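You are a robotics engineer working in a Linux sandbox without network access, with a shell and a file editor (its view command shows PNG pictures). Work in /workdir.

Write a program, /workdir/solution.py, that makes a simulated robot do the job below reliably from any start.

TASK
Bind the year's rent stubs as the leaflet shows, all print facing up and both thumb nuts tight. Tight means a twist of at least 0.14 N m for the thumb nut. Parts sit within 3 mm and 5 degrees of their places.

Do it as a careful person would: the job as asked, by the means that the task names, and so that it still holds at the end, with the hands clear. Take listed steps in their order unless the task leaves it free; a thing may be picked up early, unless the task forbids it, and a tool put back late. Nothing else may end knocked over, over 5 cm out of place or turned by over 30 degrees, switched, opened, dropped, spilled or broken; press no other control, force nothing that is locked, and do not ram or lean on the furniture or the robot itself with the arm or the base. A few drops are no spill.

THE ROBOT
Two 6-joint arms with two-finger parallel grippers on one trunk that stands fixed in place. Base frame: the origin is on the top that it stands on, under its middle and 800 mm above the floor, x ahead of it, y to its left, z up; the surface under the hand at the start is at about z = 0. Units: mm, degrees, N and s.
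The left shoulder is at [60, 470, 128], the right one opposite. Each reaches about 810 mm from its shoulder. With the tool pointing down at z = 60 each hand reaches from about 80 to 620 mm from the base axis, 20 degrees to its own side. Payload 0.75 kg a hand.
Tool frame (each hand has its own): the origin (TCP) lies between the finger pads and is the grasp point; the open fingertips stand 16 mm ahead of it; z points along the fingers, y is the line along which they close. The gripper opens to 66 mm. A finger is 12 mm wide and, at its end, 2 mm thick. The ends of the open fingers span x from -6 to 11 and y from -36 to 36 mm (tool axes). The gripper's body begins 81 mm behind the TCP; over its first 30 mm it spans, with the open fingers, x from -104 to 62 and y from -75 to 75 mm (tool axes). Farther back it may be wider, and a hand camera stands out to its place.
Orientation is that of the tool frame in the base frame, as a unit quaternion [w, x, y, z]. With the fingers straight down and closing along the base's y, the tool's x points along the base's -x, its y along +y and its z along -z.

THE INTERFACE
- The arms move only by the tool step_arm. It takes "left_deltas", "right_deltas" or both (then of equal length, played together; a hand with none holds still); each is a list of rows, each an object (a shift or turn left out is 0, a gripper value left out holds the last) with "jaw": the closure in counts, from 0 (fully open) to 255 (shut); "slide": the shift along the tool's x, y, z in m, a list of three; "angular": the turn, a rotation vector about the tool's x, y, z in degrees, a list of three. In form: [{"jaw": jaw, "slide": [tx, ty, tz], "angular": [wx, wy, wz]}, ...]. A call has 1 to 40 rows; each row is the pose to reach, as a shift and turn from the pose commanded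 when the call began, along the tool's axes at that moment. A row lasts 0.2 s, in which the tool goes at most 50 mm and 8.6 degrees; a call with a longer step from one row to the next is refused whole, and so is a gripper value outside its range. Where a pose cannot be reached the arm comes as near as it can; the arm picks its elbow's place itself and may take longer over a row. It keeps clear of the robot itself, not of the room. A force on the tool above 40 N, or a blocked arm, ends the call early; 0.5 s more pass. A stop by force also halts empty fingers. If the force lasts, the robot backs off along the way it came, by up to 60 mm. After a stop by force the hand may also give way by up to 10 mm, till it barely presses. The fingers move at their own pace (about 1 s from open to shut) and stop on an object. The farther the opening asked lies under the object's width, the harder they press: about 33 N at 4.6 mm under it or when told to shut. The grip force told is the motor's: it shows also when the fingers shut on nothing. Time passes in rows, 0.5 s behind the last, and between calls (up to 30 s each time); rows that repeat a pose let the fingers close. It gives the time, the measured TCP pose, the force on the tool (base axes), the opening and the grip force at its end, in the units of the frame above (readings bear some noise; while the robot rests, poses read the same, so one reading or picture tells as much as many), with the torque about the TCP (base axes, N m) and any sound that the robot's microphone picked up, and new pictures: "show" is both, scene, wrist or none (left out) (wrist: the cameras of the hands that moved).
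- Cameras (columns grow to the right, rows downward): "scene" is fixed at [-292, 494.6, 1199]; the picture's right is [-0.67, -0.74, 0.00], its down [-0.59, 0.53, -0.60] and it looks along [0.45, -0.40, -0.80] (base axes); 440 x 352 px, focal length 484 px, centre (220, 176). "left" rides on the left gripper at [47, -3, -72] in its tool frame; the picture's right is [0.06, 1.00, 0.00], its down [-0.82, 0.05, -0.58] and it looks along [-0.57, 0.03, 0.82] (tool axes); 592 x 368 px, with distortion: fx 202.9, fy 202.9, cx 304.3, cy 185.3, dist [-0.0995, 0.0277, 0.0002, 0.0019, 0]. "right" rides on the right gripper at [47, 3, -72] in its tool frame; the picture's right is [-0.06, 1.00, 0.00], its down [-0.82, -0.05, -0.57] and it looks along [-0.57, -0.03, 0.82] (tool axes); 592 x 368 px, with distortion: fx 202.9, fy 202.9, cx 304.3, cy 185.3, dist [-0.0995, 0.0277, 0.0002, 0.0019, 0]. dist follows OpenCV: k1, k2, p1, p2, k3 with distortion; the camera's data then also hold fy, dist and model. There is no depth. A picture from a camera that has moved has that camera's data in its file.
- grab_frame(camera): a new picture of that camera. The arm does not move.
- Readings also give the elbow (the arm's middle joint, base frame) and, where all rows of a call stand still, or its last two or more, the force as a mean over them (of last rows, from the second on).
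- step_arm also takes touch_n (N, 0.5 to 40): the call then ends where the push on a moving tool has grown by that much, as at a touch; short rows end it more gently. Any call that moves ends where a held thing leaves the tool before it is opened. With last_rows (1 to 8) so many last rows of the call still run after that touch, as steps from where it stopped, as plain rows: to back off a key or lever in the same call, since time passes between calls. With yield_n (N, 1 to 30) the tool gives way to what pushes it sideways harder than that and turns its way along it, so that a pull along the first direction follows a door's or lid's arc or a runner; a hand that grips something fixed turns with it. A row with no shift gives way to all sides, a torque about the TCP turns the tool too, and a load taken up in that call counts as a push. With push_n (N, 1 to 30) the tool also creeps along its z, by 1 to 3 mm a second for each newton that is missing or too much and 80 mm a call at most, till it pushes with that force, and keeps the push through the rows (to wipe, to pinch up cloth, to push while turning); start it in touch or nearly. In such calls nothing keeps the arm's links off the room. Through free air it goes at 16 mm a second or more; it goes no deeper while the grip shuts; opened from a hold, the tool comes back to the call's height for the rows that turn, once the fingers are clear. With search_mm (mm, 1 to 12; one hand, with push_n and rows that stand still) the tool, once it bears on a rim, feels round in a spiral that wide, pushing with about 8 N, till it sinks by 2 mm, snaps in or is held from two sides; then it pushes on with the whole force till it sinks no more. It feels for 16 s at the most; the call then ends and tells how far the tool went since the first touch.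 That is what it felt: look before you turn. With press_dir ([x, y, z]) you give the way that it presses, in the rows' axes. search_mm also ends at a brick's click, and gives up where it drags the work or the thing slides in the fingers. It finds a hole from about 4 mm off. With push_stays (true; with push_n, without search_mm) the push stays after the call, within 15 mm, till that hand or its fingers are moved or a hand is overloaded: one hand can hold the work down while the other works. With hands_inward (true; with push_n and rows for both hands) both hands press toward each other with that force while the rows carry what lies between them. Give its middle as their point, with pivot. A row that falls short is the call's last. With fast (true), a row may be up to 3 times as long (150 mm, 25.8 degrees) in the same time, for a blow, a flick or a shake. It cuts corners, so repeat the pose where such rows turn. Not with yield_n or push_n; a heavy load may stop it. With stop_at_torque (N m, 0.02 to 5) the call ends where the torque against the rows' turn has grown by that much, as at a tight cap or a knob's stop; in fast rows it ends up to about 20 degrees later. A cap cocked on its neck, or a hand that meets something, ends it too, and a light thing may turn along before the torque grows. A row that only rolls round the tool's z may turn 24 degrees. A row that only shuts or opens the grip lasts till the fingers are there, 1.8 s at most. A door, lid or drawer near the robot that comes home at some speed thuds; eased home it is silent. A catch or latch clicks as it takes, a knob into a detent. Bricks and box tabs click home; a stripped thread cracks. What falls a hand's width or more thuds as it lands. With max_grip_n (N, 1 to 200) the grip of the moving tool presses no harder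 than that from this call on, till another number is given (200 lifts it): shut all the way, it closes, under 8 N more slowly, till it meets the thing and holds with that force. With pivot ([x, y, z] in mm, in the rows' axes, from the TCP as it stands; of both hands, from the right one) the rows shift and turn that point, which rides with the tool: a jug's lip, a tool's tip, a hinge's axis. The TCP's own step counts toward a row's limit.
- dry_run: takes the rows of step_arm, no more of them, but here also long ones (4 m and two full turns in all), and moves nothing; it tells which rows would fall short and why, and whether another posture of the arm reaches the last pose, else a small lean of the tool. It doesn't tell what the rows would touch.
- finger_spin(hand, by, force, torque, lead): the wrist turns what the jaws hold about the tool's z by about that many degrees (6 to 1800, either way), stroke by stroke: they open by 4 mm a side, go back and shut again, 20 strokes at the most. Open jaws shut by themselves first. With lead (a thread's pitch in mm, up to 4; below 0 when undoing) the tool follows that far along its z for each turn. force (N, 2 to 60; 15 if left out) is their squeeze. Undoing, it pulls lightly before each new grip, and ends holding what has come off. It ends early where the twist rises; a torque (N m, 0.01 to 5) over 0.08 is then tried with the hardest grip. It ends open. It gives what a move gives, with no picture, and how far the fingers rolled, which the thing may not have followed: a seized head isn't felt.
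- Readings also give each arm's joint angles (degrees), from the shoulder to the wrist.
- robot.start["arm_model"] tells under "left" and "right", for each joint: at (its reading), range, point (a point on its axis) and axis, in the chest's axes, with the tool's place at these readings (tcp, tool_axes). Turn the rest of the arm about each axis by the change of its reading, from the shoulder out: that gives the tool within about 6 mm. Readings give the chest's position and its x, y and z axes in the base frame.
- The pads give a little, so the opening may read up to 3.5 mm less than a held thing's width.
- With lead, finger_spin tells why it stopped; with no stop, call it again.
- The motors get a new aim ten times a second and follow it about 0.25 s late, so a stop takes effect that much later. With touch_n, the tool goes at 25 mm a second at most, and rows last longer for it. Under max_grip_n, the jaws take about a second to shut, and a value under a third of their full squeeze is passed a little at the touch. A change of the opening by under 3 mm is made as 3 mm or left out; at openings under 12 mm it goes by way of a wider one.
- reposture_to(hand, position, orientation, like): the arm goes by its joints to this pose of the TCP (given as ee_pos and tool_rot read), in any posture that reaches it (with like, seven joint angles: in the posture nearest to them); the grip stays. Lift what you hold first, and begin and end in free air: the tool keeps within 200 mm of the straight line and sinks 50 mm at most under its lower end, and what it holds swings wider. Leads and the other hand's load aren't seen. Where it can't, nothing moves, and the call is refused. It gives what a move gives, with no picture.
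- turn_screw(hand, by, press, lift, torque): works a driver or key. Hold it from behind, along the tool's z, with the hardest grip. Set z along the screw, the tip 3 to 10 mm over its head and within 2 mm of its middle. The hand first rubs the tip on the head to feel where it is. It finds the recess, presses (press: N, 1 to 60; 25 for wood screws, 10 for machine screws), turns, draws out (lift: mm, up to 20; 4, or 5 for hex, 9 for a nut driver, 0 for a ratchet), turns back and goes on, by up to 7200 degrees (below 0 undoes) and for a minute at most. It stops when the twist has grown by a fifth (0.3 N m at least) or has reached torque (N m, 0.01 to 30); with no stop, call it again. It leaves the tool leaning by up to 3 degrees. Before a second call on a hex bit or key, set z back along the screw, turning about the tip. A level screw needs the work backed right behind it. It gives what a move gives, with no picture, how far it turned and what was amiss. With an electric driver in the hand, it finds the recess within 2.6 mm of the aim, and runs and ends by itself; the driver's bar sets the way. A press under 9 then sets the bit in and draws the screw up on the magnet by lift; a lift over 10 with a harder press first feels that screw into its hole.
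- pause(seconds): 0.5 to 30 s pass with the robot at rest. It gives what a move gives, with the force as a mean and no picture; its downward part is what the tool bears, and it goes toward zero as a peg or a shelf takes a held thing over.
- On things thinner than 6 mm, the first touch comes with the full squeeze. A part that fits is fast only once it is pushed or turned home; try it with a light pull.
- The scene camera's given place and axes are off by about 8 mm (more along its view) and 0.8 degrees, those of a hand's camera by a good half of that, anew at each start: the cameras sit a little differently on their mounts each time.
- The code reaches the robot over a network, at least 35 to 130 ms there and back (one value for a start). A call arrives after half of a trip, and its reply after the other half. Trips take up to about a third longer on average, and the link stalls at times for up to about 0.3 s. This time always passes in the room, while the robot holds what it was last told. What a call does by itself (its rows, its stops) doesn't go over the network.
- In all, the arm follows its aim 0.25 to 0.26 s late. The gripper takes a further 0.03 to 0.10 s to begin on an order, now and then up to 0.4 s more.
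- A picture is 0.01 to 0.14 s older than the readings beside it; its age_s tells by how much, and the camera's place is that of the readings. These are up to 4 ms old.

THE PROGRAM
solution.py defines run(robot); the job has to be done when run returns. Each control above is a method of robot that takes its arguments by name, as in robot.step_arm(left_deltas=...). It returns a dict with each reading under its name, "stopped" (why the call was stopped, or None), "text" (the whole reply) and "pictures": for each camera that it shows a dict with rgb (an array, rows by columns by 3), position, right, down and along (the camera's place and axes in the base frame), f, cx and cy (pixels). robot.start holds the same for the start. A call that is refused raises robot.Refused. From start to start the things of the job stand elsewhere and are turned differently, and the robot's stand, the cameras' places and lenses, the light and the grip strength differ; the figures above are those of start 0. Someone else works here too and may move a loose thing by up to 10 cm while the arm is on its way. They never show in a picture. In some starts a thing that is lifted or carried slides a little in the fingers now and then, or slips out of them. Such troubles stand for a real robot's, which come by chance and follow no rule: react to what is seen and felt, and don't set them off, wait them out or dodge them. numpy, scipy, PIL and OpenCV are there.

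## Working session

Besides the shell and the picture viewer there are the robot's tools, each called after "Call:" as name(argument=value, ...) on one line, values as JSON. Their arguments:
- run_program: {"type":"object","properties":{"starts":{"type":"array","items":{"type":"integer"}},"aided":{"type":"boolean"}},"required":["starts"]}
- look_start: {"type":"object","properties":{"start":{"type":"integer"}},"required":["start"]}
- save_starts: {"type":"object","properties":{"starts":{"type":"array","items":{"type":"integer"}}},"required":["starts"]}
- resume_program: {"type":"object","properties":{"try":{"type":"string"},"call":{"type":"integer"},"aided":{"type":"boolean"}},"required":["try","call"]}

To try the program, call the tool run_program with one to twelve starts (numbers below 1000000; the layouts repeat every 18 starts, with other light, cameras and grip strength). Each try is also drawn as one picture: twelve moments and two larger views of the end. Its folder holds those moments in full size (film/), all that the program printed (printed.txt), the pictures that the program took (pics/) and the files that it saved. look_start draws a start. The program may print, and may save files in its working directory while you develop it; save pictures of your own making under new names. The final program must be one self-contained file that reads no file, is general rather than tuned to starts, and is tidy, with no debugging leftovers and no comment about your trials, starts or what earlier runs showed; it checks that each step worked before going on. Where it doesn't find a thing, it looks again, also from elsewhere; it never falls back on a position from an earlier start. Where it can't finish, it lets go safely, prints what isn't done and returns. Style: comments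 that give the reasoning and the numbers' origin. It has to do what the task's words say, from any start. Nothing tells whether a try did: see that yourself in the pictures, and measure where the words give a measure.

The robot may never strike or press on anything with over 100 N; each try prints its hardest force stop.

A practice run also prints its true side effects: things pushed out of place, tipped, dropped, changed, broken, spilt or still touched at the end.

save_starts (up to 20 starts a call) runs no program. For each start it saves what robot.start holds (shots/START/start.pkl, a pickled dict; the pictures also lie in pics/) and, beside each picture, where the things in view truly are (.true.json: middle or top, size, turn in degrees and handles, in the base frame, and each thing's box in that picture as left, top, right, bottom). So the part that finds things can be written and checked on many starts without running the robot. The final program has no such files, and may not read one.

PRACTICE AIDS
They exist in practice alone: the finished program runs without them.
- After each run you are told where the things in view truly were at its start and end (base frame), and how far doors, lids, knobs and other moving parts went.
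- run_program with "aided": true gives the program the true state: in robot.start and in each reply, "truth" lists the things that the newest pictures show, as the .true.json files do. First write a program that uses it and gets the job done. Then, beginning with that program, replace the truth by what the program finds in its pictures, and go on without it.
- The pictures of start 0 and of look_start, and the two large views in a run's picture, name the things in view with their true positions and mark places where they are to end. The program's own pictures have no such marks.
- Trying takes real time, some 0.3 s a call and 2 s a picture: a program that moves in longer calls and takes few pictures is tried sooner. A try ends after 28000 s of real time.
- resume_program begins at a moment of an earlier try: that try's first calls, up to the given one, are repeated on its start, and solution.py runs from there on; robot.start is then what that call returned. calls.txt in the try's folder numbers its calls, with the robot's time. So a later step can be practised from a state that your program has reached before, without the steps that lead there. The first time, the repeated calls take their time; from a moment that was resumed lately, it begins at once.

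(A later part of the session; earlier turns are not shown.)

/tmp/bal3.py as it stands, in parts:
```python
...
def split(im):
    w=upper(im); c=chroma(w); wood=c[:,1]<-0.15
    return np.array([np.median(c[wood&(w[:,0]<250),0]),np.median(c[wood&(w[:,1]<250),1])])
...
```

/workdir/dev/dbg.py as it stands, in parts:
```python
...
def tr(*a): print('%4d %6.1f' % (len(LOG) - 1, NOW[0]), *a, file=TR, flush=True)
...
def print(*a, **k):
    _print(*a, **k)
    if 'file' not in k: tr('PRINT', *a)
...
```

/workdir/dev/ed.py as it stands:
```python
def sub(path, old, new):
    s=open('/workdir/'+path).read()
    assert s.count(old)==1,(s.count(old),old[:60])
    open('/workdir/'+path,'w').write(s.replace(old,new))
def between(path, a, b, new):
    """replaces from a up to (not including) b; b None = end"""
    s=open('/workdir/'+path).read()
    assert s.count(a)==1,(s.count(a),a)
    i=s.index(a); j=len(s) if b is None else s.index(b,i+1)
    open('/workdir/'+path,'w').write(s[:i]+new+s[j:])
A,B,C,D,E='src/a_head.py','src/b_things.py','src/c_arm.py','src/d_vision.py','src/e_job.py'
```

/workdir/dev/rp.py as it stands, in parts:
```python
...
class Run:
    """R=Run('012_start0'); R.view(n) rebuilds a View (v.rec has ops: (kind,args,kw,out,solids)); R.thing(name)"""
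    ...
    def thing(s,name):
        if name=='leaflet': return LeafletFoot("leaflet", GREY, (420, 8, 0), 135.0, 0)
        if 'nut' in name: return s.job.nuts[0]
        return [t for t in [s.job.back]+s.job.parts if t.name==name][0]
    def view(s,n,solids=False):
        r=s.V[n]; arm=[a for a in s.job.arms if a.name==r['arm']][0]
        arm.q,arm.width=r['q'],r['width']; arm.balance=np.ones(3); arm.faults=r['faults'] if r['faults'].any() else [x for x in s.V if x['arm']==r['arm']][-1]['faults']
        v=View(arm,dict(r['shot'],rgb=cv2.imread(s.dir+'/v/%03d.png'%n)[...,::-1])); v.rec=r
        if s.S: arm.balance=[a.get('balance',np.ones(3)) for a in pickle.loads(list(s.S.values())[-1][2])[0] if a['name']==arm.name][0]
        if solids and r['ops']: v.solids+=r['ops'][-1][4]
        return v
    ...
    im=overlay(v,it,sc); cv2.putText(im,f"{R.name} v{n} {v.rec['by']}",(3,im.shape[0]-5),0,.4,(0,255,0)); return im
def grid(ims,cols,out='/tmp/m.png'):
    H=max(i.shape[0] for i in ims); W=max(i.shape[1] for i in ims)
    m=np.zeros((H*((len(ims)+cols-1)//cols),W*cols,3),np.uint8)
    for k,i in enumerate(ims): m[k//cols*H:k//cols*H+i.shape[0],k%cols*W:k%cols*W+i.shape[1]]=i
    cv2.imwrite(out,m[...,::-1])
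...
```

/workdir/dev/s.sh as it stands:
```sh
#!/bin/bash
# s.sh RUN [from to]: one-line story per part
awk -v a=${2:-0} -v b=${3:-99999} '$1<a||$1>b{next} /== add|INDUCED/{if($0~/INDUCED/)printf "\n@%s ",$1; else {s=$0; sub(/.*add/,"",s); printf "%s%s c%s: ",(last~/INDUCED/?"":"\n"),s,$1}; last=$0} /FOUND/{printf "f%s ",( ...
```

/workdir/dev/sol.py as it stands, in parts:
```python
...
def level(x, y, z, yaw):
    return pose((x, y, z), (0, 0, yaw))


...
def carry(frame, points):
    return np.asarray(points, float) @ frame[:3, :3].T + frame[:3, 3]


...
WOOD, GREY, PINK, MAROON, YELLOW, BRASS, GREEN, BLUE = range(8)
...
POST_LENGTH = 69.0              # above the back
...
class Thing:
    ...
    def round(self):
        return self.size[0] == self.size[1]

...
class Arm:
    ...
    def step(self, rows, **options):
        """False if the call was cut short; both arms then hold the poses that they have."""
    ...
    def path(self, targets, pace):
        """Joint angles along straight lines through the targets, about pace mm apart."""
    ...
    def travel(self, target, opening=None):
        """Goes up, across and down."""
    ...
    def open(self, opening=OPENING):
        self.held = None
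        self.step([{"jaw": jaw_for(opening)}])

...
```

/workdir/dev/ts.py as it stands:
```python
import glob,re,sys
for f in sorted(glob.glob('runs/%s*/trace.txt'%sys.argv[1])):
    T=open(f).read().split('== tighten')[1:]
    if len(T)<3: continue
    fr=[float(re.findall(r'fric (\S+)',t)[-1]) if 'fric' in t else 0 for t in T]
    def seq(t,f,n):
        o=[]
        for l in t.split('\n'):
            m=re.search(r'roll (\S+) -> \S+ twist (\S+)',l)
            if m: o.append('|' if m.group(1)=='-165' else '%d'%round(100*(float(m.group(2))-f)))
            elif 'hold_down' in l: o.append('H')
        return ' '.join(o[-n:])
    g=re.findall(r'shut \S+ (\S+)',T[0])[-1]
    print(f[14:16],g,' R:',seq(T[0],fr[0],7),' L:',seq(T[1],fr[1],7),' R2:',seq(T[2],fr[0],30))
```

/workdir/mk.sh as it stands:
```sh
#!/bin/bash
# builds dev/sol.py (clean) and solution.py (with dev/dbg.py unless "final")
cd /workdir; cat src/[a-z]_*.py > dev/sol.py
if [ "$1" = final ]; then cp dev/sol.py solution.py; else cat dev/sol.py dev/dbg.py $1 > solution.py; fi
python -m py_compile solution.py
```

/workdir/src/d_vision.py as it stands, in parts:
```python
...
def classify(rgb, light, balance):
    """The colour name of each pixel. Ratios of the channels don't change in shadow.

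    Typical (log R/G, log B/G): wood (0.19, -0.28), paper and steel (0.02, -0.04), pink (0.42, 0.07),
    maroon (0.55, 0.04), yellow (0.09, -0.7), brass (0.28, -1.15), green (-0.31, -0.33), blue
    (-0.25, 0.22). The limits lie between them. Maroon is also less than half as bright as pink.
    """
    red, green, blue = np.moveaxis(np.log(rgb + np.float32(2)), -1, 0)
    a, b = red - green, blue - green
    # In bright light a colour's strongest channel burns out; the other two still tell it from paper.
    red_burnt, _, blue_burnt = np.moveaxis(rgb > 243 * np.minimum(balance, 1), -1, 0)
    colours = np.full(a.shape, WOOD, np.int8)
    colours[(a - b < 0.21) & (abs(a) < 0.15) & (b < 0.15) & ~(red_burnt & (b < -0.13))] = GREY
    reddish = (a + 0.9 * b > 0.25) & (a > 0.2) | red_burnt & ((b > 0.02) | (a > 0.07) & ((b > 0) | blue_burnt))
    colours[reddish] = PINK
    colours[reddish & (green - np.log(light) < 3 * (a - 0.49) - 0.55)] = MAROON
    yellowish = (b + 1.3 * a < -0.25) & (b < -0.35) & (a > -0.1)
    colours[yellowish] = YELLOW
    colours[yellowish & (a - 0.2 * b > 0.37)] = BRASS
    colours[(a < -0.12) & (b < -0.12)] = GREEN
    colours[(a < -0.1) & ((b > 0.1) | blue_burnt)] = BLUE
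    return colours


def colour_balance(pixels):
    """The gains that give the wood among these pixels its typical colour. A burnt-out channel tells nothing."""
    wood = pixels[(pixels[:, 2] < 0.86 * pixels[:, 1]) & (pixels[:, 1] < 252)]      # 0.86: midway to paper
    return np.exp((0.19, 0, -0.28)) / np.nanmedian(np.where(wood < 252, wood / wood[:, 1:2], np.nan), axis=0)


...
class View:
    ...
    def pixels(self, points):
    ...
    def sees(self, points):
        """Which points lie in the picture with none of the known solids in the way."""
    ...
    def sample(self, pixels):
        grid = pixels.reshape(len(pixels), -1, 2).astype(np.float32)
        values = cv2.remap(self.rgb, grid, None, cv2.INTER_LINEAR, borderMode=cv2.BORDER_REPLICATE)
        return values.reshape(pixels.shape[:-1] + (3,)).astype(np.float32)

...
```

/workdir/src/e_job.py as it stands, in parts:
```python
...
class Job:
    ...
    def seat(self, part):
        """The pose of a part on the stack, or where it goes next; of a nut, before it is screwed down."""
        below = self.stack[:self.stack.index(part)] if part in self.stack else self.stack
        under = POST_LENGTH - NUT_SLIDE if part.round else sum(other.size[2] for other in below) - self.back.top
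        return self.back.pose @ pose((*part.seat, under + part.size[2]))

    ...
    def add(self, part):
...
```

```bash
cd /workdir && cat > /tmp/col.py <<'E'
import sys,glob,os; sys.path.insert(0,'/workdir/dev')
from rp import *
seen=set(); data=[]
for f in sorted(glob.glob('runs/0[345]*/log.pkl'),reverse=True):
    run=f.split('/')[1]; st=run.split('start')[1]
    if st in seen: continue
    R=Run(run)
    if len(R.V)<60 or 'visit' not in R.V[0]['by']: continue
    seen.add(st)
    for arm in ('left','right'):
        ns=[n for n,x in enumerate(R.V) if x['arm']==arm]
        pics=sorted(glob.glob(R.dir+'/pics/*_%s.png'%arm),key=lambda p:int(p.split('/')[-1].split('_')[0]))[1:]
        if len(pics)!=len(ns): print('skip',run,arm,len(pics),len(ns)); continue
        raw=cv2.imread(pics[0])[...,::-1]; bal=colour_balance(raw[:122:4,::4].reshape(-1,3)+2.)
        for n,p in zip(ns,pics):
            x=R.V[n]; by=x['by'].split('<')[0]
            fits=[o for o in x['ops'] if o[0]=='fit' and o[3][1]>0.6 and o[1][0] not in('label','binder back')]
            if by=='confirm' and not fits and x['stack']<=10 and run.startswith('059'):
                th=R.job.parts[x['stack']-2]; R.job.stack=[R.job.back]+R.job.parts[:x['stack']-1]; R.job.back.pose=x['back']; fr=R.job.seat(th)
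            elif by in('confirm','take','regard') and fits:
                th=R.thing(fits[-1][1][0]); fr=fits[-1][3][0]
            else: continue
            if th.round or th.colour==GREY: continue
            v=R.view(n); v.rgb=np.ascontiguousarray(cv2.imread(p)[...,::-1])
            def grab(rect):
                X,Y=np.mgrid[rect[0]:rect[1]:3,rect[2]:rect[3]:2.5]; P=carry(fr,np.stack([X,Y,0*X],-1))
                ok=v.sees(P)&(np.hypot(abs(X)-40,Y-15)>8)
                return v.sample(v.pixels(P))[ok]
            if th.fields: data.append((run,arm,n,by,GREY,bal,v.light,grab(np.add(th.fields[0],(3,-3,3,-3)))))
            data.append((run,arm,n,by,th.colour,bal,v.light,grab((-30,30,10,23))))
pickle.dump(data,open('/tmp/col.pkl','wb')); print(len(data))
E
time python /tmp/col.py
```

```text
7022
real	1m37.905s
user	1m15.522s
sys	0m8.980s
```

```bash
cd /workdir && cat > /tmp/col2.py <<'E'
import sys; sys.path.insert(0,'/workdir/dev')
from rp import *
data=[d for d in pickle.load(open('/tmp/col.pkl','rb')) if len(d[-1])>40]
S=1400; im=np.full((700,980,3),255,np.uint8)
def P(a,b): return int((a+.15)*S),int((.25-b)*S)
for t in np.arange(-.2,.6,.05):
    cv2.line(im,P(t,-1),P(t,1),(220,220,220) if abs(t)>.01 else (0,0,0)); cv2.line(im,P(-1,t),P(1,t),(220,220,220) if abs(t)>.01 else (0,0,0))
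    cv2.putText(im,'%.2f'%t,P(t,-.24),0,.35,(0,0,0)); cv2.putText(im,'%.2f'%t,P(-.148,t),0,.35,(0,0,0))
rng=np.random.default_rng(0)
for run,arm,n,by,c,bal,light,raw in data:
    if c not in (GREY,PINK): continue
    p=(raw*bal).clip(0,255); burnt=p>243*np.minimum(bal,1); l=np.log(p+2); a,b=l[:,0]-l[:,1],l[:,2]-l[:,1]
    k=np.flatnonzero(burnt[:,0])
    if len(k)<.2*len(p): continue
    for i in rng.choice(k,6): cv2.circle(im,P(a[i]+rng.normal()*.001,b[i]+rng.normal()*.001),1,{(GREY,0):(0,0,255),(GREY,1):(0,170,170),(PINK,0):(255,0,0),(PINK,1):(255,160,0)}[c,int(burnt[i,2])],-1)
cv2.imwrite('/tmp/m.png',im[...,::-1])
E
python /tmp/col2.py
```

```text
(no output)
```

View /tmp/m.png

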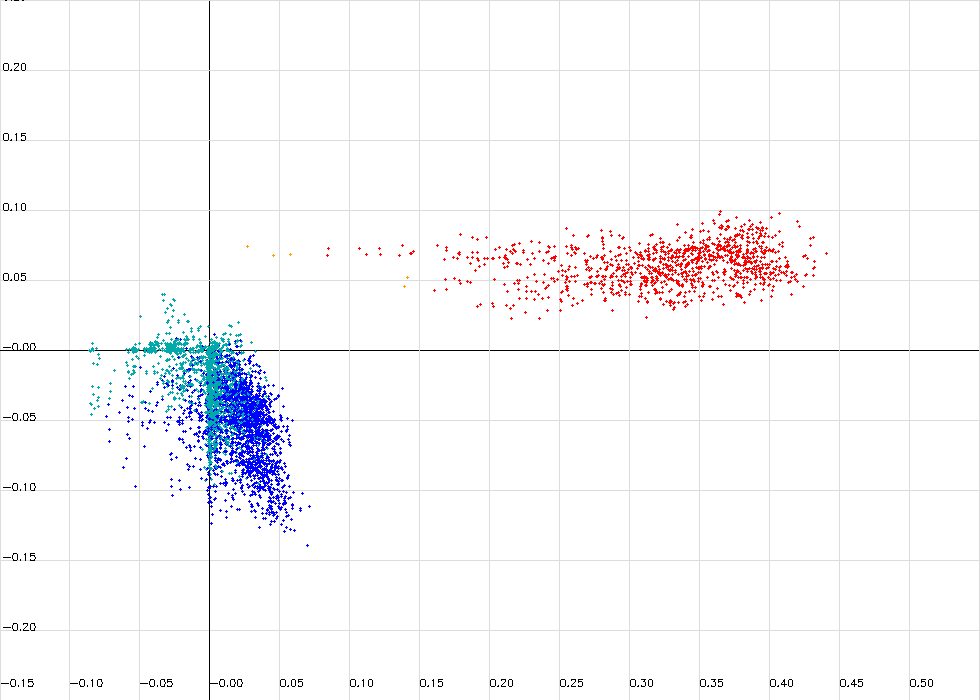

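```bash
cd /workdir && cat > /tmp/col3.py <<'E'
import sys; sys.path.insert(0,'/workdir/dev')
from rp import *
data=[d for d in pickle.load(open('/tmp/col.pkl','rb')) if len(d[-1])>40]
names='WOOD GREY PINK MAROON YELLOW BRASS GREEN BLUE'.split()
for gain in (1,1.2):
  print('gain',gain)
  for c in (GREY,PINK,MAROON,YELLOW,GREEN,BLUE):
    hues={PINK:(PINK,MAROON),MAROON:(PINK,MAROON),YELLOW:(YELLOW,BRASS),GREY:(GREY,WOOD)}.get(c,(c,))
    r=[]
    for run,arm,n,by,cc,bal,light,raw in data:
        if cc!=c or gain>1 and light>200: continue
        k=classify(((raw*gain).clip(0,255)*bal).clip(0,255).astype(np.float32),light*gain,bal)
        r.append((np.isin(k,hues).mean().round(2),run[4:],n,by[:4]))
    r.sort(); s=np.array([x[0] for x in r])
    print(' ',names[c],len(r),'<.75:',(s<.75).sum(),'<.9:',(s<.9).sum(),[(float(x[0]),)+x[1:] for x in r[:4]])
E
python /tmp/col3.py; python - <<'E'
import sys; sys.path.insert(0,'/workdir/dev')
from ed import *
sub(D,"red_burnt & ((b > 0.02) | (a > 0.07) & ((b > 0) | blue_burnt))","red_burnt & (a + 1.5 * b > 0.09)")
E
./mk.sh; echo NEW; python /tmp/col3.py
```

```text
gain 1
  GREY 2526 <.75: 44 <.9: 45 [(0.0, 'start64', 100, 'take'), (0.0, 'start64', 101, 'rega'), (0.0, 'start64', 102, 'rega'), (0.0, 'start64', 120, 'take')]
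  PINK 1072 <.75: 0 <.9: 0 [(0.98, 'start29', 32, 'conf'), (0.98, 'start44', 31, 'conf'), (0.98, 'start60', 35, 'conf'), (0.98, 'start66', 48, 'take')]
  MAROON 495 <.75: 0 <.9: 0 [(1.0, 'start10', 113, 'take'), (1.0, 'start10', 114, 'rega'), (1.0, 'start10', 116, 'take'), (1.0, 'start10', 117, 'rega')]
  YELLOW 967 <.75: 0 <.9: 0 [(0.98, 'start10', 76, 'rega'), (0.99, 'start10', 66, 'rega'), (0.99, 'start10', 68, 'rega'), (0.99, 'start10', 70, 'rega')]
  GREEN 947 <.75: 0 <.9: 0 [(1.0, 'start1', 41, 'take'), (1.0, 'start1', 42, 'rega'), (1.0, 'start1', 43, 'rega'), (1.0, 'start1', 44, 'rega')]
  BLUE 1014 <.75: 0 <.9: 0 [(0.98, 'start73', 76, 'rega'), (0.99, 'start73', 81, 'rega'), (1.0, 'start1', 47, 'take'), (1.0, 'start1', 48, 'rega')]
gain 1.2
  GREY 2433 <.75: 40 <.9: 40 [(0.0, 'start64', 100, 'take'), (0.0, 'start64', 101, 'rega'), (0.0, 'start64', 102, 'rega'), (0.0, 'start64', 120, 'take')]
  PINK 1054 <.75: 7 <.9: 14 [(0.07, 'start69', 42, 'conf'), (0.16, 'start69', 40, 'rega'), (0.27, 'start65', 43, 'take'), (0.4, 'start43', 38, 'conf')]
  MAROON 471 <.75: 0 <.9: 0 [(1.0, 'start10', 113, 'take'), (1.0, 'start10', 114, 'rega'), (1.0, 'start10', 116, 'take'), (1.0, 'start10', 117, 'rega')]
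  YELLOW 909 <.75: 3 <.9: 4 [(0.61, 'start95', 57, 'conf'), (0.65, 'start66', 74, 'rega'), (0.69, 'start69', 64, 'rega'), (0.88, 'start43', 49, 'conf')]
  GREEN 906 <.75: 2 <.9: 4 [(0.35, 'start69', 85, 'conf'), (0.63, 'start43', 58, 'rega'), (0.82, 'start11', 73, 'take'), (0.85, 'start42', 62, 'conf')]
  BLUE 985 <.75: 0 <.9: 0 [(0.98, 'start73', 76, 'rega'), (0.99, 'start73', 81, 'rega'), (1.0, 'start1', 47, 'take'), (1.0, 'start1', 48, 'rega')]
NEW
gain 1
  GREY 2526 <.75: 42 <.9: 42 [(0.0, 'start64', 100, 'take'), (0.0, 'start64', 101, 'rega'), (0.0, 'start64', 102, 'rega'), (0.0, 'start64', 120, 'take')]
  PINK 1072 <.75: 0 <.9: 0 [(0.98, 'start29', 32, 'conf'), (0.98, 'start44', 31, 'conf'), (0.98, 'start60', 35, 'conf'), (0.98, 'start66', 48, 'take')]
  MAROON 495 <.75: 0 <.9: 0 [(1.0, 'start10', 113, 'take'), (1.0, 'start10', 114, 'rega'), (1.0, 'start10', 116, 'take'), (1.0, 'start10', 117, 'rega')]
  YELLOW 967 <.75: 0 <.9: 0 [(0.98, 'start10', 76, 'rega'), (0.99, 'start10', 66, 'rega'), (0.99, 'start10', 68, 'rega'), (0.99, 'start10', 70, 'rega')]
  GREEN 947 <.75: 0 <.9: 0 [(1.0, 'start1', 41, 'take'), (1.0, 'start1', 42, 'rega'), (1.0, 'start1', 43, 'rega'), (1.0, 'start1', 44, 'rega')]
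  BLUE 1014 <.75: 0 <.9: 0 [(0.98, 'start73', 76, 'rega'), (0.99, 'start73', 81, 'rega'), (1.0, 'start1', 47, 'take'), (1.0, 'start1', 48, 'rega')]
gain 1.2
  GREY 2433 <.75: 40 <.9: 40 [(0.0, 'start64', 100, 'take'), (0.0, 'start64', 101, 'rega'), (0.0, 'start64', 102, 'rega'), (0.0, 'start64', 120, 'take')]
  PINK 1054 <.75: 12 <.9: 24 [(0.07, 'start69', 42, 'conf'), (0.12, 'start63', 34, 'take'), (0.13, 'start95', 45, 'conf'), (0.16, 'start69', 40, 'rega')]
  MAROON 471 <.75: 0 <.9: 0 [(1.0, 'start10', 113, 'take'), (1.0, 'start10', 114, 'rega'), (1.0, 'start10', 116, 'take'), (1.0, 'start10', 117, 'rega')]
  YELLOW 909 <.75: 3 <.9: 4 [(0.61, 'start95', 57, 'conf'), (0.65, 'start66', 74, 'rega'), (0.69, 'start69', 64, 'rega'), (0.88, 'start43', 49, 'conf')]
  GREEN 906 <.75: 2 <.9: 4 [(0.35, 'start69', 85, 'conf'), (0.63, 'start43', 58, 'rega'), (0.82, 'start11', 73, 'take'), (0.85, 'start42', 62, 'conf')]
  BLUE 985 <.75: 0 <.9: 0 [(0.98, 'start73', 76, 'rega'), (0.99, 'start73', 81, 'rega'), (1.0, 'start1', 47, 'take'), (1.0, 'start1', 48, 'rega')]
```

Call:
save_starts(starts=[240,241,242,243,244,245,246,247,248,249,250,251,252,253,254,255,256,257,258,259])

```text
shots/240: start.pkl, pics/000_scene.true.json, pics/000_right.true.json, pics/000_left.true.json
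shots/241: start.pkl, pics/000_scene.true.json, pics/000_right.true.json, pics/000_left.true.json
shots/242: start.pkl, pics/000_scene.true.json, pics/000_right.true.json, pics/000_left.true.json
shots/243: start.pkl, pics/000_scene.true.json, pics/000_right.true.json, pics/000_left.true.json
shots/244: start.pkl, pics/000_scene.true.json, pics/000_right.true.json, pics/000_left.true.json
shots/245: start.pkl, pics/000_scene.true.json, pics/000_right.true.json, pics/000_left.true.json
shots/246: start.pkl, pics/000_scene.true.json, pics/000_right.true.json, pics/000_left.true.json
shots/247: start.pkl, pics/000_scene.true.json, pics/000_right.true.json, pics/000_left.true.json
shots/248: start.pkl, pics/000_scene.true.json, pics/000_right.true.json, pics/000_left.true.json
shots/249: start.pkl, pics/000_scene.true.json, pics/000_right.true.json, pics/000_left.true.json
shots/250: start.pkl, pics/000_scene.true.json, pics/000_right.true.json, pics/000_left.true.json
shots/251: start.pkl, pics/000_scene.true.json, pics/000_right.true.json, pics/000_left.true.json
shots/252: start.pkl, pics/000_scene.true.json, pics/000_right.true.json, pics/000_left.true.json
shots/253: start.pkl, pics/000_scene.true.json, pics/000_right.true.json, pics/000_left.true.json
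shots/254: start.pkl, pics/000_scene.true.json, pics/000_right.true.json, pics/000_left.true.json
shots/255: start.pkl, pics/000_scene.true.json, pics/000_right.true.json, pics/000_left.true.json
shots/256: start.pkl, pics/000_scene.true.json, pics/000_right.true.json, pics/000_left.true.json
shots/257: start.pkl, pics/000_scene.true.json, pics/000_right.true.json, pics/000_left.true.json
shots/258: start.pkl, pics/000_scene.true.json, pics/000_right.true.json, pics/000_left.true.json
shots/259: start.pkl, pics/000_scene.true.json, pics/000_right.true.json, pics/000_left.true.json
```

```bash
cd /workdir && cat > /tmp/col4.py <<'E'
import sys; sys.path.insert(0,'/workdir/dev')
from rp import *
data=[d for d in pickle.load(open('/tmp/col.pkl','rb')) if len(d[-1])>40]
for gain in (1,1.1,1.2):
  for c in (GREY,PINK):
    r=[]
    for run,arm,n,by,cc,bal,light,raw in data:
        if cc!=c or gain>1 and light>200: continue
        p=((raw*gain).clip(0,255)*bal).clip(0,255); burnt=p[:,0]>243*min(bal[0],1); l=np.log(p+2); a,b=l[:,0]-l[:,1],l[:,2]-l[:,1]
        if burnt.mean()>.3 and not (c==GREY and np.median(a)>.2): r.append((float(np.percentile((a+1.5*b)[burnt],80 if c==GREY else 20).round(3)),run[9:]))
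    r.sort(reverse=c==GREY); print(gain,c,len(r),r[:14])
E
python /tmp/col4.py; cat > /tmp/ext.py <<'E'
import pickle,glob,numpy as np,cv2
np.set_printoptions(precision=2,suppress=True,linewidth=200)
rows=[]
def stats(st,arm,im):
    w=im[:122:2,::2].reshape(-1,3)+2.
    wood=w[(w[:,2]<.86*w[:,1])&(w[:,1]<252)]
    r=np.log(np.nanmedian(np.where(wood<252,wood/wood[:,1:2],np.nan),0))
    g=im[...,1].astype(np.float32); 
    e=lambda x: np.percentile(np.hypot(cv2.Sobel(x,-1,1,0),cv2.Sobel(x,-1,0,1)),99.7)
    sharp=e(g)/e(cv2.GaussianBlur(g,None,2))
    noise=np.median(abs(g-cv2.medianBlur(g,5))[320:360,20:100]*1.0)+abs(g-cv2.GaussianBlur(g,None,2))[320:360,20:100].clip(0,8).mean()
    rows.append((st,arm[0],np.percentile(w[:,1],60),(w[:,0]>251).mean(),r[0],r[2],sharp,noise))
for d in sorted(glob.glob('shots/2??'))+['runs/059_start95','runs/044_start43','runs/046_start69']:
    for arm in ('left','right'): stats(d.split('/')[1].split('start')[-1],arm,cv2.imread(d+'/pics/000_%s.png'%arm)[...,::-1])
for k,name in zip(range(2,8),'light burnt a b sharp noise'.split()):
    s=sorted(rows,key=lambda r:r[k]); f=lambda r:'%s%s %.2f'%(r[0],r[1],r[k])
    print(name,'LOW',*map(f,s[:5]),'| med %.2f | HIGH'%s[len(s)//2][k],*map(f,s[-7:]),sep='  ')
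E
python /tmp/ext.py
```

```text
1 1 497 [(0.033, '66'), (0.028, '42'), (0.027, '95'), (0.025, '42'), (0.024, '95'), (0.021, '42'), (0.02, '73'), (0.019, '11'), (0.017, '88'), (0.017, '88'), (0.017, '42'), (0.013, '11'), (0.012, '95'), (0.011, '42')]
1 2 168 [(0.145, '95'), (0.188, '95'), (0.191, '69'), (0.234, '69'), (0.239, '95'), (0.246, '65'), (0.248, '43'), (0.264, '63'), (0.27, '63'), (0.277, '66'), (0.278, '63'), (0.28, '63'), (0.283, '101'), (0.287, '42')]
1.1 1 964 [(0.024, '73'), (0.009, '19'), (0.006, '19'), (0.005, '73'), (0.005, '19'), (0.001, '89'), (0.001, '53'), (0.001, '19'), (0.001, '19'), (0.0, '88'), (0.0, '77'), (0.0, '77'), (0.0, '77'), (0.0, '77')]
1.1 2 392 [(0.022, '69'), (0.101, '69'), (0.145, '95'), (0.147, '65'), (0.154, '43'), (0.171, '63'), (0.176, '63'), (0.184, '63'), (0.186, '63'), (0.195, '42'), (0.195, '65'), (0.198, '69'), (0.2, '45'), (0.201, '63')]
1.2 1 1458 [(0.001, '53'), (0.0, '88'), (0.0, '88'), (0.0, '88'), (0.0, '77'), (0.0, '77'), (0.0, '77'), (0.0, '77'), (0.0, '77'), (0.0, '77'), (0.0, '77'), (0.0, '77'), (0.0, '77'), (0.0, '77')]
1.2 2 591 [(-0.074, '69'), (-0.074, '69'), (-0.057, '65'), (-0.055, '43'), (-0.036, '95'), (0.024, '63'), (0.026, '65'), (0.029, '112'), (0.048, '63'), (0.048, '63'), (0.068, '59'), (0.069, '61'), (0.073, '11'), (0.076, '11')]
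light  LOW  256l 127.00  212l 131.00  207l 134.00  249l 138.00  203l 140.00  | med 172.00 | HIGH  239r 213.00  95l 216.00  233r 218.00  217l 223.00  205l 224.00  210l 230.00  95r 232.00
burnt  LOW  200l 0.00  203r 0.00  207l 0.00  209l 0.00  209r 0.00  | med 0.01 | HIGH  205l 0.32  233r 0.34  217l 0.38  239r 0.39  210l 0.51  95l 0.56  95r 0.62
a  LOW  229l 0.08  202r 0.09  234l 0.10  69r 0.10  43l 0.10  | med 0.17 | HIGH  230r 0.22  243r 0.23  247l 0.23  240l 0.24  95r 0.24  221r 0.24  203l 0.25
b  LOW  206l -0.41  206r -0.40  230l -0.37  230r -0.37  213r -0.37  | med -0.29 | HIGH  43r -0.22  69r -0.22  232r -0.22  232l -0.22  217l -0.22  205l -0.20  217r -0.20
sharp  LOW  208l 1.80  226l 1.82  237r 1.82  249l 1.83  231l 1.84  | med 2.30 | HIGH  256r 2.76  257r 2.77  215l 2.77  217r 2.78  215r 2.82  221l 2.84  216r 2.86
noise  LOW  234l 0.61  231l 0.66  227r 0.73  219l 0.85  238l 0.88  | med 2.44 | HIGH  241l 5.32  216l 5.39  213l 5.68  256r 5.87  202l 5.96  205l 6.08  256l 6.21
```

```bash
cd /workdir && python - <<'E'
import sys; sys.path.insert(0,'/workdir/dev')
from ed import *
sub(D,"red_burnt & (a + 1.5 * b > 0.09)","red_burnt & (a + 1.5 * b > 0.075)")
E
./mk.sh
```

```text
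(no output)
```

Call:
run_program(starts=[210,205,256,239,249,217])

```text
start 210: the program ran to its end; ended at 960 s after 603 calls; force stops 0; side effects: none; picture: runs/063_start210/film.png
truly, at the start (base frame, mm): binder back middle [296.0, -22.0, 37.0], turned -96.0 degrees; stub block middle [345.0, 306.0, 14.0], turned -83.0 degrees; divider middle [417.0, -321.0, 16.0], turned -79.0 degrees; stub block middle [278.0, 161.0, 14.0], turned -83.0 degrees; divider middle [309.0, -204.0, 16.0], turned -79.0 degrees; stub block middle [361.0, 171.0, 14.0], turned -83.0 degrees; divider middle [390.0, -187.0, 16.0], turned -79.0 degrees; stub block middle [262.0, 297.0, 14.0], turned -83.0 degrees; divider middle [336.0, -337.0, 16.0], turned -79.0 degrees; binder cover middle [227.0, -216.0, 17.0], turned -79.0 degrees; clamp bar middle [180.0, 287.0, 17.0], turned -83.0 degrees; thumb nut middle [192.0, 187.0, 15.0], turned -83.0 degrees; thumb nut middle [216.0, 136.0, 15.0], turned -79.0 degrees; divider board middle [322.0, -268.0, 8.0], turned -79.0 degrees; binder leaflet middle [617.0, 33.0, 268.0], turned -81.0 degrees; stub board middle [271.0, 227.0, 8.0], turned -83.0 degrees
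truly, at the end (base frame, mm): binder back middle [200.0, -25.0, 37.0], turned -86.0 degrees; stub block middle [200.0, -26.0, 11.0], turned -86.0 degrees; stub block middle [199.0, -25.0, 24.0], turned -86.0 degrees; divider middle [199.0, -30.0, 30.0], turned -86.0 degrees; stub block middle [200.0, -25.0, 36.0], turned -86.0 degrees; stub block middle [200.0, -25.0, 49.0], turned -86.0 degrees; divider middle [201.0, -31.0, 55.0], turned -86.0 degrees; binder cover middle [201.0, -26.0, 57.0], turned -86.0 degrees; clamp bar middle [215.0, -24.0, 60.0], turned -86.0 degrees; thumb nut middle [212.0, 15.0, 69.0], turned 28.0 degrees; thumb nut middle [217.0, -64.0, 70.0], turned 175.0 degrees; stub board middle [271.0, 227.0, 8.0], turned -83.0 degrees; divider board middle [322.0, -268.0, 8.0], turned -79.0 degrees; receipt pad middle [315.0, -586.0, 3.0], turned -80.0 degrees; punch waste drawer middle [479.0, 475.0, 12.0], slid to 0.0 (shut 0.0, open 120.0); postage label printer print button middle [607.0, -348.0, 97.0], slid to -0.0 (shut 0.0, open 2.0)
truly, parts that move: postage label printer print button slides from 0 (shut) to 2 (open) mm: -0 at the start, -0 to -0 on the way, -0 at the end; punch lever turns from 0 (shut) to 60 (open) degrees: -0 at the start, -0 to -0 on the way, -0 at the end; punch waste drawer slides from 0 (shut) to 120 (open) mm: 0 at the start, 0 to 0 on the way, 0 at the end
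The stubs are bound and both thumb nuts are tight.
cpu 35

start 205: the program ran to its end; ended at 941 s after 607 calls; force stops 0; side effects: none; picture: runs/063_start205/film.png
truly, at the start (base frame, mm): binder back middle [273.0, -45.0, 37.0], turned 150.0 degrees; stub block middle [388.0, 295.0, 14.0], turned -90.0 degrees; divider middle [367.0, -361.0, 16.0], turned -90.0 degrees; stub block middle [305.0, 159.0, 14.0], turned -90.0 degrees; divider middle [284.0, -225.0, 16.0], turned -90.0 degrees; stub block middle [388.0, 159.0, 14.0], turned -90.0 degrees; divider middle [367.0, -225.0, 16.0], turned -90.0 degrees; stub block middle [305.0, 295.0, 14.0], turned -90.0 degrees; divider middle [284.0, -361.0, 16.0], turned -90.0 degrees; binder cover middle [201.0, -220.0, 17.0], turned -90.0 degrees; clamp bar middle [222.0, 295.0, 17.0], turned -90.0 degrees; thumb nut middle [222.0, 195.0, 15.0], turned -90.0 degrees; thumb nut middle [222.0, 140.0, 15.0], turned -90.0 degrees; stub board middle [305.0, 225.0, 8.0], turned -90.0 degrees; divider board middle [284.0, -290.0, 8.0], turned -90.0 degrees; binder leaflet middle [625.0, -16.0, 268.0], turned -93.0 degrees
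truly, at the end (base frame, mm): binder back middle [197.0, -30.0, 37.0], turned -95.0 degrees; stub block middle [197.0, -31.0, 11.0], turned -95.0 degrees; stub block middle [197.0, -30.0, 24.0], turned -95.0 degrees; stub block middle [197.0, -30.0, 36.0], turned -95.0 degrees; stub block middle [197.0, -31.0, 49.0], turned -95.0 degrees; binder cover middle [198.0, -29.0, 57.0], turned -95.0 degrees; clamp bar middle [212.0, -32.0, 60.0], turned -95.0 degrees; thumb nut middle [215.0, 9.0, 69.0], turned 79.0 degrees; thumb nut middle [208.0, -71.0, 70.0], turned 87.0 degrees; divider board middle [284.0, -290.0, 8.0], turned -90.0 degrees; stub board middle [305.0, 225.0, 8.0], turned -90.0 degrees; receipt pad middle [254.0, -588.0, 3.0], turned -87.0 degrees; postage label printer print button middle [571.0, -386.0, 97.0], slid to -0.0 (shut 0.0, open 2.0); punch waste drawer middle [541.0, 447.0, 12.0], slid to 0.0 (shut 0.0, open 120.0); postage label printer middle [603.0, -358.0, 48.0], turned -90.0 degrees; label roll lid middle [651.0, -358.0, 101.0], turned to -0.0 degrees (shut 0.0, open 100.0)
truly, parts that move: postage label printer print button slides from 0 (shut) to 2 (open) mm: -0 at the start, -0 to -0 on the way, -0 at the end; punch waste drawer slides from 0 (shut) to 120 (open) mm: 0 at the start, 0 to 0 on the way, 0 at the end; label roll lid turns from 0 (shut) to 100 (open) degrees: -0 at the start, -0 to -0 on the way, -0 at the end
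The stubs are bound and both thumb nuts are tight.
cpu 33

start 256: the program ran to its end; ended at 983 s after 589 calls; force stops 0; side effects: none; picture: runs/063_start256/film.png
truly, at the start (base frame, mm): binder back middle [268.0, 31.0, 37.0], turned 122.0 degrees; stub block middle [370.0, 341.0, 14.0], turned -87.0 degrees; divider middle [401.0, -276.0, 16.0], turned -81.0 degrees; stub block middle [293.0, 201.0, 14.0], turned -87.0 degrees; divider middle [298.0, -154.0, 16.0], turned -81.0 degrees; stub block middle [376.0, 205.0, 14.0], turned -87.0 degrees; divider middle [380.0, -141.0, 16.0], turned -81.0 degrees; stub block middle [261.0, 387.0, 14.0], turned 84.0 degrees; divider middle [319.0, -289.0, 16.0], turned -81.0 degrees; binder cover middle [215.0, -163.0, 17.0], turned -81.0 degrees; clamp bar middle [204.0, 334.0, 17.0], turned -87.0 degrees; thumb nut middle [208.0, 234.0, 15.0], turned -87.0 degrees; thumb nut middle [211.0, 179.0, 15.0], turned -87.0 degrees; stub board middle [290.0, 267.0, 8.0], turned -87.0 degrees; divider board middle [308.0, -219.0, 8.0], turned -81.0 degrees; binder leaflet middle [618.0, 66.0, 268.0], turned -87.0 degrees
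truly, at the end (base frame, mm): binder back middle [213.0, 21.0, 37.0], turned -85.0 degrees; stub block middle [213.0, 21.0, 11.0], turned -85.0 degrees; divider middle [213.0, 16.0, 18.0], turned -85.0 degrees; stub block middle [214.0, 21.0, 24.0], turned -86.0 degrees; stub block middle [213.0, 21.0, 36.0], turned -86.0 degrees; divider middle [213.0, 16.0, 42.0], turned -85.0 degrees; stub block middle [213.0, 22.0, 49.0], turned -85.0 degrees; divider middle [214.0, 17.0, 55.0], turned -85.0 degrees; binder cover middle [214.0, 22.0, 57.0], turned -85.0 degrees; clamp bar middle [228.0, 23.0, 61.0], turned -86.0 degrees; thumb nut middle [225.0, 62.0, 69.0], turned 104.0 degrees; thumb nut middle [231.0, -18.0, 70.0], turned 177.0 degrees; stub board middle [290.0, 267.0, 8.0], turned -87.0 degrees; divider board middle [308.0, -219.0, 8.0], turned -81.0 degrees; receipt pad middle [274.0, -547.0, 3.0], turned -84.0 degrees; postage label printer print button middle [583.0, -331.0, 97.0], slid to -0.0 (shut 0.0, open 2.0)
truly, parts that move: postage label printer print button slides from 0 (shut) to 2 (open) mm: -0 at the start, -0 to -0 on the way, -0 at the end; punch waste drawer slides from 0 (shut) to 120 (open) mm: 0 at the start, 0 to 0 on the way, 0 at the end
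The stubs are bound and both thumb nuts are tight.
cpu 29

start 239: the program ran to its end; ended at 948 s after 603 calls; force stops 0; side effects: none; picture: runs/063_start239/film.png
truly, at the start (base frame, mm): binder back middle [281.0, 8.0, 37.0], turned 154.0 degrees; stub block middle [380.0, 331.0, 14.0], turned -88.0 degrees; divider middle [416.0, -287.0, 16.0], turned -82.0 degrees; stub block middle [301.0, 193.0, 14.0], turned -88.0 degrees; divider middle [315.0, -164.0, 16.0], turned -82.0 degrees; stub block middle [384.0, 195.0, 14.0], turned -88.0 degrees; divider middle [397.0, -152.0, 16.0], turned -82.0 degrees; stub block middle [294.0, 374.0, 14.0], turned -68.0 degrees; divider middle [333.0, -299.0, 16.0], turned -82.0 degrees; binder cover middle [232.0, -171.0, 17.0], turned -82.0 degrees; clamp bar middle [214.0, 326.0, 17.0], turned -88.0 degrees; thumb nut middle [217.0, 226.0, 15.0], turned -88.0 degrees; thumb nut middle [224.0, 184.0, 15.0], turned 56.0 degrees; divider board middle [324.0, -229.0, 8.0], turned -82.0 degrees; stub board middle [299.0, 259.0, 8.0], turned -88.0 degrees; binder leaflet middle [626.0, 45.0, 268.0], turned -92.0 degrees
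truly, at the end (base frame, mm): binder back middle [196.0, 7.0, 37.0], turned -91.0 degrees; stub block middle [196.0, 7.0, 11.0], turned -90.0 degrees; divider middle [196.0, 2.0, 17.0], turned -91.0 degrees; stub block middle [196.0, 7.0, 24.0], turned -91.0 degrees; divider middle [196.0, 3.0, 30.0], turned -91.0 degrees; stub block middle [196.0, 7.0, 36.0], turned -91.0 degrees; stub block middle [196.0, 8.0, 49.0], turned -91.0 degrees; binder cover middle [197.0, 8.0, 57.0], turned -91.0 degrees; clamp bar middle [211.0, 8.0, 60.0], turned -91.0 degrees; thumb nut middle [211.0, -33.0, 70.0], turned 141.0 degrees; thumb nut middle [212.0, 47.0, 69.0], turned -97.0 degrees; stub board middle [294.0, 259.0, 8.0], turned -89.0 degrees; divider board middle [324.0, -229.0, 8.0], turned -82.0 degrees; postage label printer print button middle [584.0, -344.0, 97.0], slid to -0.0 (shut 0.0, open 2.0); punch waste drawer middle [528.0, 488.0, 12.0], slid to 0.0 (shut 0.0, open 120.0); postage label printer middle [615.0, -315.0, 48.0], turned -88.0 degrees
truly, parts that move: postage label printer print button slides from 0 (shut) to 2 (open) mm: -0 at the start, -0 to -0 on the way, -0 at the end; punch waste drawer slides from 0 (shut) to 120 (open) mm: 0 at the start, 0 to 0 on the way, 0 at the end
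The stubs are bound and both thumb nuts are tight.
cpu 32

start 249: the program ran to its end; ended at 983 s after 626 calls; force stops 0; side effects: none; picture: runs/063_start249/film.png
truly, at the start (base frame, mm): binder back middle [263.0, -6.0, 37.0], turned -79.0 degrees; stub block middle [316.0, 325.0, 14.0], turned -80.0 degrees; divider middle [404.0, -312.0, 16.0], turned -84.0 degrees; stub block middle [257.0, 177.0, 14.0], turned -80.0 degrees; divider middle [308.0, -185.0, 16.0], turned -84.0 degrees; stub block middle [339.0, 191.0, 14.0], turned -80.0 degrees; divider middle [391.0, -177.0, 16.0], turned -84.0 degrees; stub block middle [234.0, 311.0, 14.0], turned -80.0 degrees; divider middle [322.0, -321.0, 16.0], turned -84.0 degrees; binder cover middle [225.0, -189.0, 17.0], turned -84.0 degrees; clamp bar middle [152.0, 297.0, 17.0], turned -80.0 degrees; thumb nut middle [169.0, 198.0, 15.0], turned -80.0 degrees; thumb nut middle [178.0, 144.0, 15.0], turned -80.0 degrees; binder leaflet middle [581.0, 52.0, 268.0], turned -85.0 degrees; divider board middle [315.0, -251.0, 8.0], turned -84.0 degrees; leaflet riser middle [562.0, 50.0, 68.0], turned -85.0 degrees
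truly, at the end (base frame, mm): binder back middle [201.0, -11.0, 37.0], turned -88.0 degrees; stub block middle [201.0, -11.0, 11.0], turned -88.0 degrees; stub block middle [201.0, -11.0, 24.0], turned -88.0 degrees; stub block middle [201.0, -11.0, 36.0], turned -88.0 degrees; stub block middle [201.0, -11.0, 49.0], turned -88.0 degrees; divider middle [201.0, -15.0, 55.0], turned -87.0 degrees; binder cover middle [200.0, -11.0, 57.0], turned -87.0 degrees; clamp bar middle [216.0, -11.0, 61.0], turned -88.0 degrees; thumb nut middle [217.0, -51.0, 70.0], turned -164.0 degrees; thumb nut middle [214.0, 29.0, 70.0], turned 168.0 degrees; stub board middle [246.0, 242.0, 8.0], turned -80.0 degrees; divider board middle [315.0, -251.0, 8.0], turned -84.0 degrees; receipt pad middle [331.0, -568.0, 3.0], turned -77.0 degrees; punch waste drawer middle [442.0, 500.0, 12.0], slid to 0.0 (shut 0.0, open 120.0); heavy hole punch middle [478.0, 506.0, 52.0], turned -80.0 degrees; punch lever middle [536.0, 516.0, 288.0], turned to -0.0 degrees (shut 0.0, open 60.0)
truly, parts that move: punch waste drawer slides from 0 (shut) to 120 (open) mm: 0 at the start, 0 to 0 on the way, 0 at the end; postage label printer print button slides from 0 (shut) to 2 (open) mm: -0 at the start, -0 to -0 on the way, -0 at the end; punch lever turns from 0 (shut) to 60 (open) degrees: -0 at the start, -0 to -0 on the way, -0 at the end
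The stubs are bound and both thumb nuts are tight.
cpu 34

start 217: the program ran to its end; ended at 901 s after 578 calls; force stops 0; side effects: none; picture: runs/063_start217/film.png
truly, at the start (base frame, mm): binder back middle [304.0, -1.0, 37.0], turned 0.0 degrees; stub block middle [390.0, 352.0, 14.0], turned -87.0 degrees; divider middle [433.0, -292.0, 16.0], turned -85.0 degrees; stub block middle [313.0, 212.0, 14.0], turned -87.0 degrees; divider middle [339.0, -163.0, 16.0], turned -85.0 degrees; stub block middle [396.0, 216.0, 14.0], turned -87.0 degrees; divider middle [422.0, -156.0, 16.0], turned -85.0 degrees; stub block middle [300.0, 388.0, 14.0], turned -111.0 degrees; divider middle [350.0, -298.0, 16.0], turned -85.0 degrees; binder cover middle [256.0, -165.0, 17.0], turned -85.0 degrees; clamp bar middle [224.0, 345.0, 17.0], turned -87.0 degrees; thumb nut middle [228.0, 245.0, 15.0], turned -87.0 degrees; thumb nut middle [231.0, 190.0, 15.0], turned -87.0 degrees; divider board middle [344.0, -228.0, 8.0], turned -85.0 degrees; stub board middle [310.0, 278.0, 8.0], turned -87.0 degrees; binder leaflet middle [622.0, 68.0, 268.0], turned -90.0 degrees
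truly, at the end (base frame, mm): binder back middle [190.0, 19.0, 37.0], turned -96.0 degrees; stub block middle [191.0, 19.0, 11.0], turned -95.0 degrees; divider middle [190.0, 14.0, 18.0], turned -96.0 degrees; stub block middle [190.0, 18.0, 24.0], turned -95.0 degrees; divider middle [190.0, 15.0, 30.0], turned -96.0 degrees; stub block middle [190.0, 19.0, 36.0], turned -96.0 degrees; divider middle [190.0, 15.0, 42.0], turned -96.0 degrees; stub block middle [190.0, 19.0, 49.0], turned -95.0 degrees; divider middle [190.0, 14.0, 55.0], turned -96.0 degrees; binder cover middle [191.0, 20.0, 57.0], turned -96.0 degrees; clamp bar middle [206.0, 18.0, 61.0], turned -95.0 degrees; thumb nut middle [201.0, -22.0, 70.0], turned -172.0 degrees; thumb nut middle [209.0, 58.0, 70.0], turned 139.0 degrees; stub board middle [310.0, 278.0, 8.0], turned -87.0 degrees; divider board middle [344.0, -228.0, 8.0], turned -85.0 degrees; top left bench drawer middle [218.0, 381.0, -148.0], slid to 0.0 (shut 0.0, open 450.0)
truly, parts that move: punch waste drawer slides from 0 (shut) to 120 (open) mm: 0 at the start, 0 to 0 on the way, 0 at the end; top left bench drawer slides from 0 (shut) to 450 (open) mm: 0 at the start, 0 to 0 on the way, 0 at the end; postage label printer print button slides from 0 (shut) to 2 (open) mm: -0 at the start, -0 to -0 on the way, -0 at the end
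The stubs are bound and both thumb nuts are tight.
cpu 35
```

```bash
cd /workdir; for s in 210 205 256 239 249 217; do echo "-- $s"; dev/s.sh 063_start$s | sed -E 's/ c[0-9]+://; s/thr[0-9]+/thr/g' | grep -Ev "\] (f )?c thr (m )?IN1 $"; done; python dev/ts.py 063
```

```text
-- 210
fetch si si 
 ['pink stub block'] c sh c thr IN1 
 ['blue divider'] c thr rub IN1 
-- 205
fetch si si 
 ['pink stub block'] c sh c thr IN1 
-- 256
fetch si si 
-- 239
fetch si si 
 ['pink stub block'] c sh c sh c thr IN1 
 ['clamp bar'] f c thr m m IN1 
-- 249
fetch si si 
 ['pink stub block'] c sh c thr m IN1 
 ['pink divider'] c thr DROP f c thr IN1 
 ['green divider'] draw sh c thr IN1 
 ['left thumb nut'] f c thr m m IN1 
-- 217
fetch si si 
 ['pink stub block'] c sh c thr IN1 
 ['green divider'] draw sh c thr IN1 
20 33.7  R: 4 10 13 | 19 13 21  L: 3 -14 10 | 16 18 20  R2: H | -17 13 20 17
21 33.0  R: 3 9 15 16 14 19 18  L: 4 7 | 19 17 13 17  R2: H | 18 21
21 32.9  R: 4 | 6 11 12 16 21  L: 3 | 2 6 19 17 21  R2: H | 19 20
23 33.0  R: 2 | 8 7 16 16 20  L: 2 16 19 | 16 15 19  R2: H | 11 13 18 21
24 33.0  R: | -4 11 15 13 19 20  L: -2 | -2 11 13 13 25  R2: H | 18 18 20
25 31.7  R: 7 8 17 18 17 18 22  L: 7 -9 14 | 12 17 20  R2: H | 18 22
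```

View /workdir/runs/063_start210/film.png

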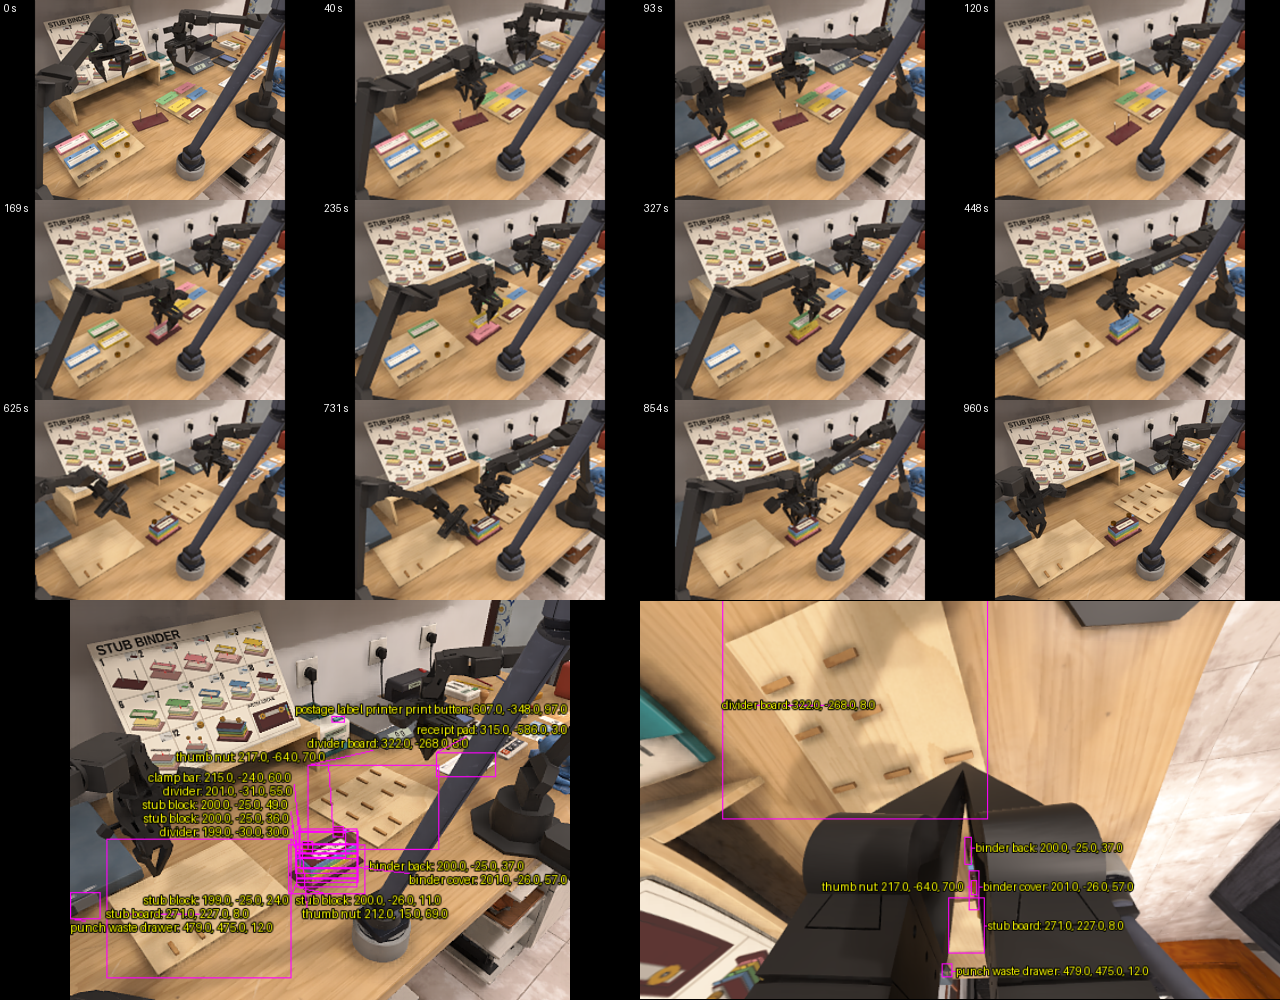

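```bash
cd /workdir && cat dev/x8.py dev/notight.py; ./mk.sh "dev/x8.py"; tail -3 solution.py | cut -c1-100
```

```text
# every divider (and the cover) is let fall over the binder, beside its place
import random
_RNG = random.Random()
_DONE = set()
_oldthread = Job.thread
def _thread(job, arm, part, aims):
    if (part.tab or part.name == 'cover') and part.name not in _DONE:
        _DONE.add(part.name)
        at = job.back.pose @ level(_RNG.uniform(-25, 25), _RNG.uniform(-22, -3), POST_LENGTH + 8, _RNG.uniform(-20, 20))
        arm.travel(at @ inv(arm.grip))
        tr('INDUCED left the tool', part.name)
        arm.step([{"jaw": 0}])
        raise Dropped
    return _oldthread(job, arm, part, aims)
Job.thread = _thread
_oldadd = Job.add
def _add(job, part):
    if not part.sheet: return
    try: _oldadd(job, part)
    except Stuck as e:
        print('FAILED', e); job.give_up(); part.pose = None; job.misses.clear()
Job.add = _add
Job.tighten = lambda *a: None
Job.tighten = lambda *a: None
        print('FAILED', e); job.give_up(); part.pose = None; job.misses.clear()
Job.add = _add
Job.tighten = lambda *a: None
```

```bash
cd /workdir && cat > dev/x9.py <<'E'
# some parts are let fall over the binder, beside their place; the job goes on to its end
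import random
_RNG = random.Random()
_DONE = set()
_oldthread = Job.thread
def _thread(job, arm, part, aims):
    if part.name in ('pink divider', 'yellow stub block', 'blue divider', 'cover', 'clamp bar', 'right thumb nut') and part.name not in _DONE:
        _DONE.add(part.name)
        at = job.back.pose @ level(_RNG.uniform(-20, 20), _RNG.uniform(-16, -3), POST_LENGTH + 6 + part.size[2], _RNG.uniform(-15, 15))
        arm.travel(at @ inv(arm.grip))
        tr('INDUCED left the tool', part.name)
        arm.step([{"jaw": 0}])
        raise Dropped
    return _oldthread(job, arm, part, aims)
Job.thread = _thread
E
./mk.sh dev/x9.py
```

```text
(no output)
```

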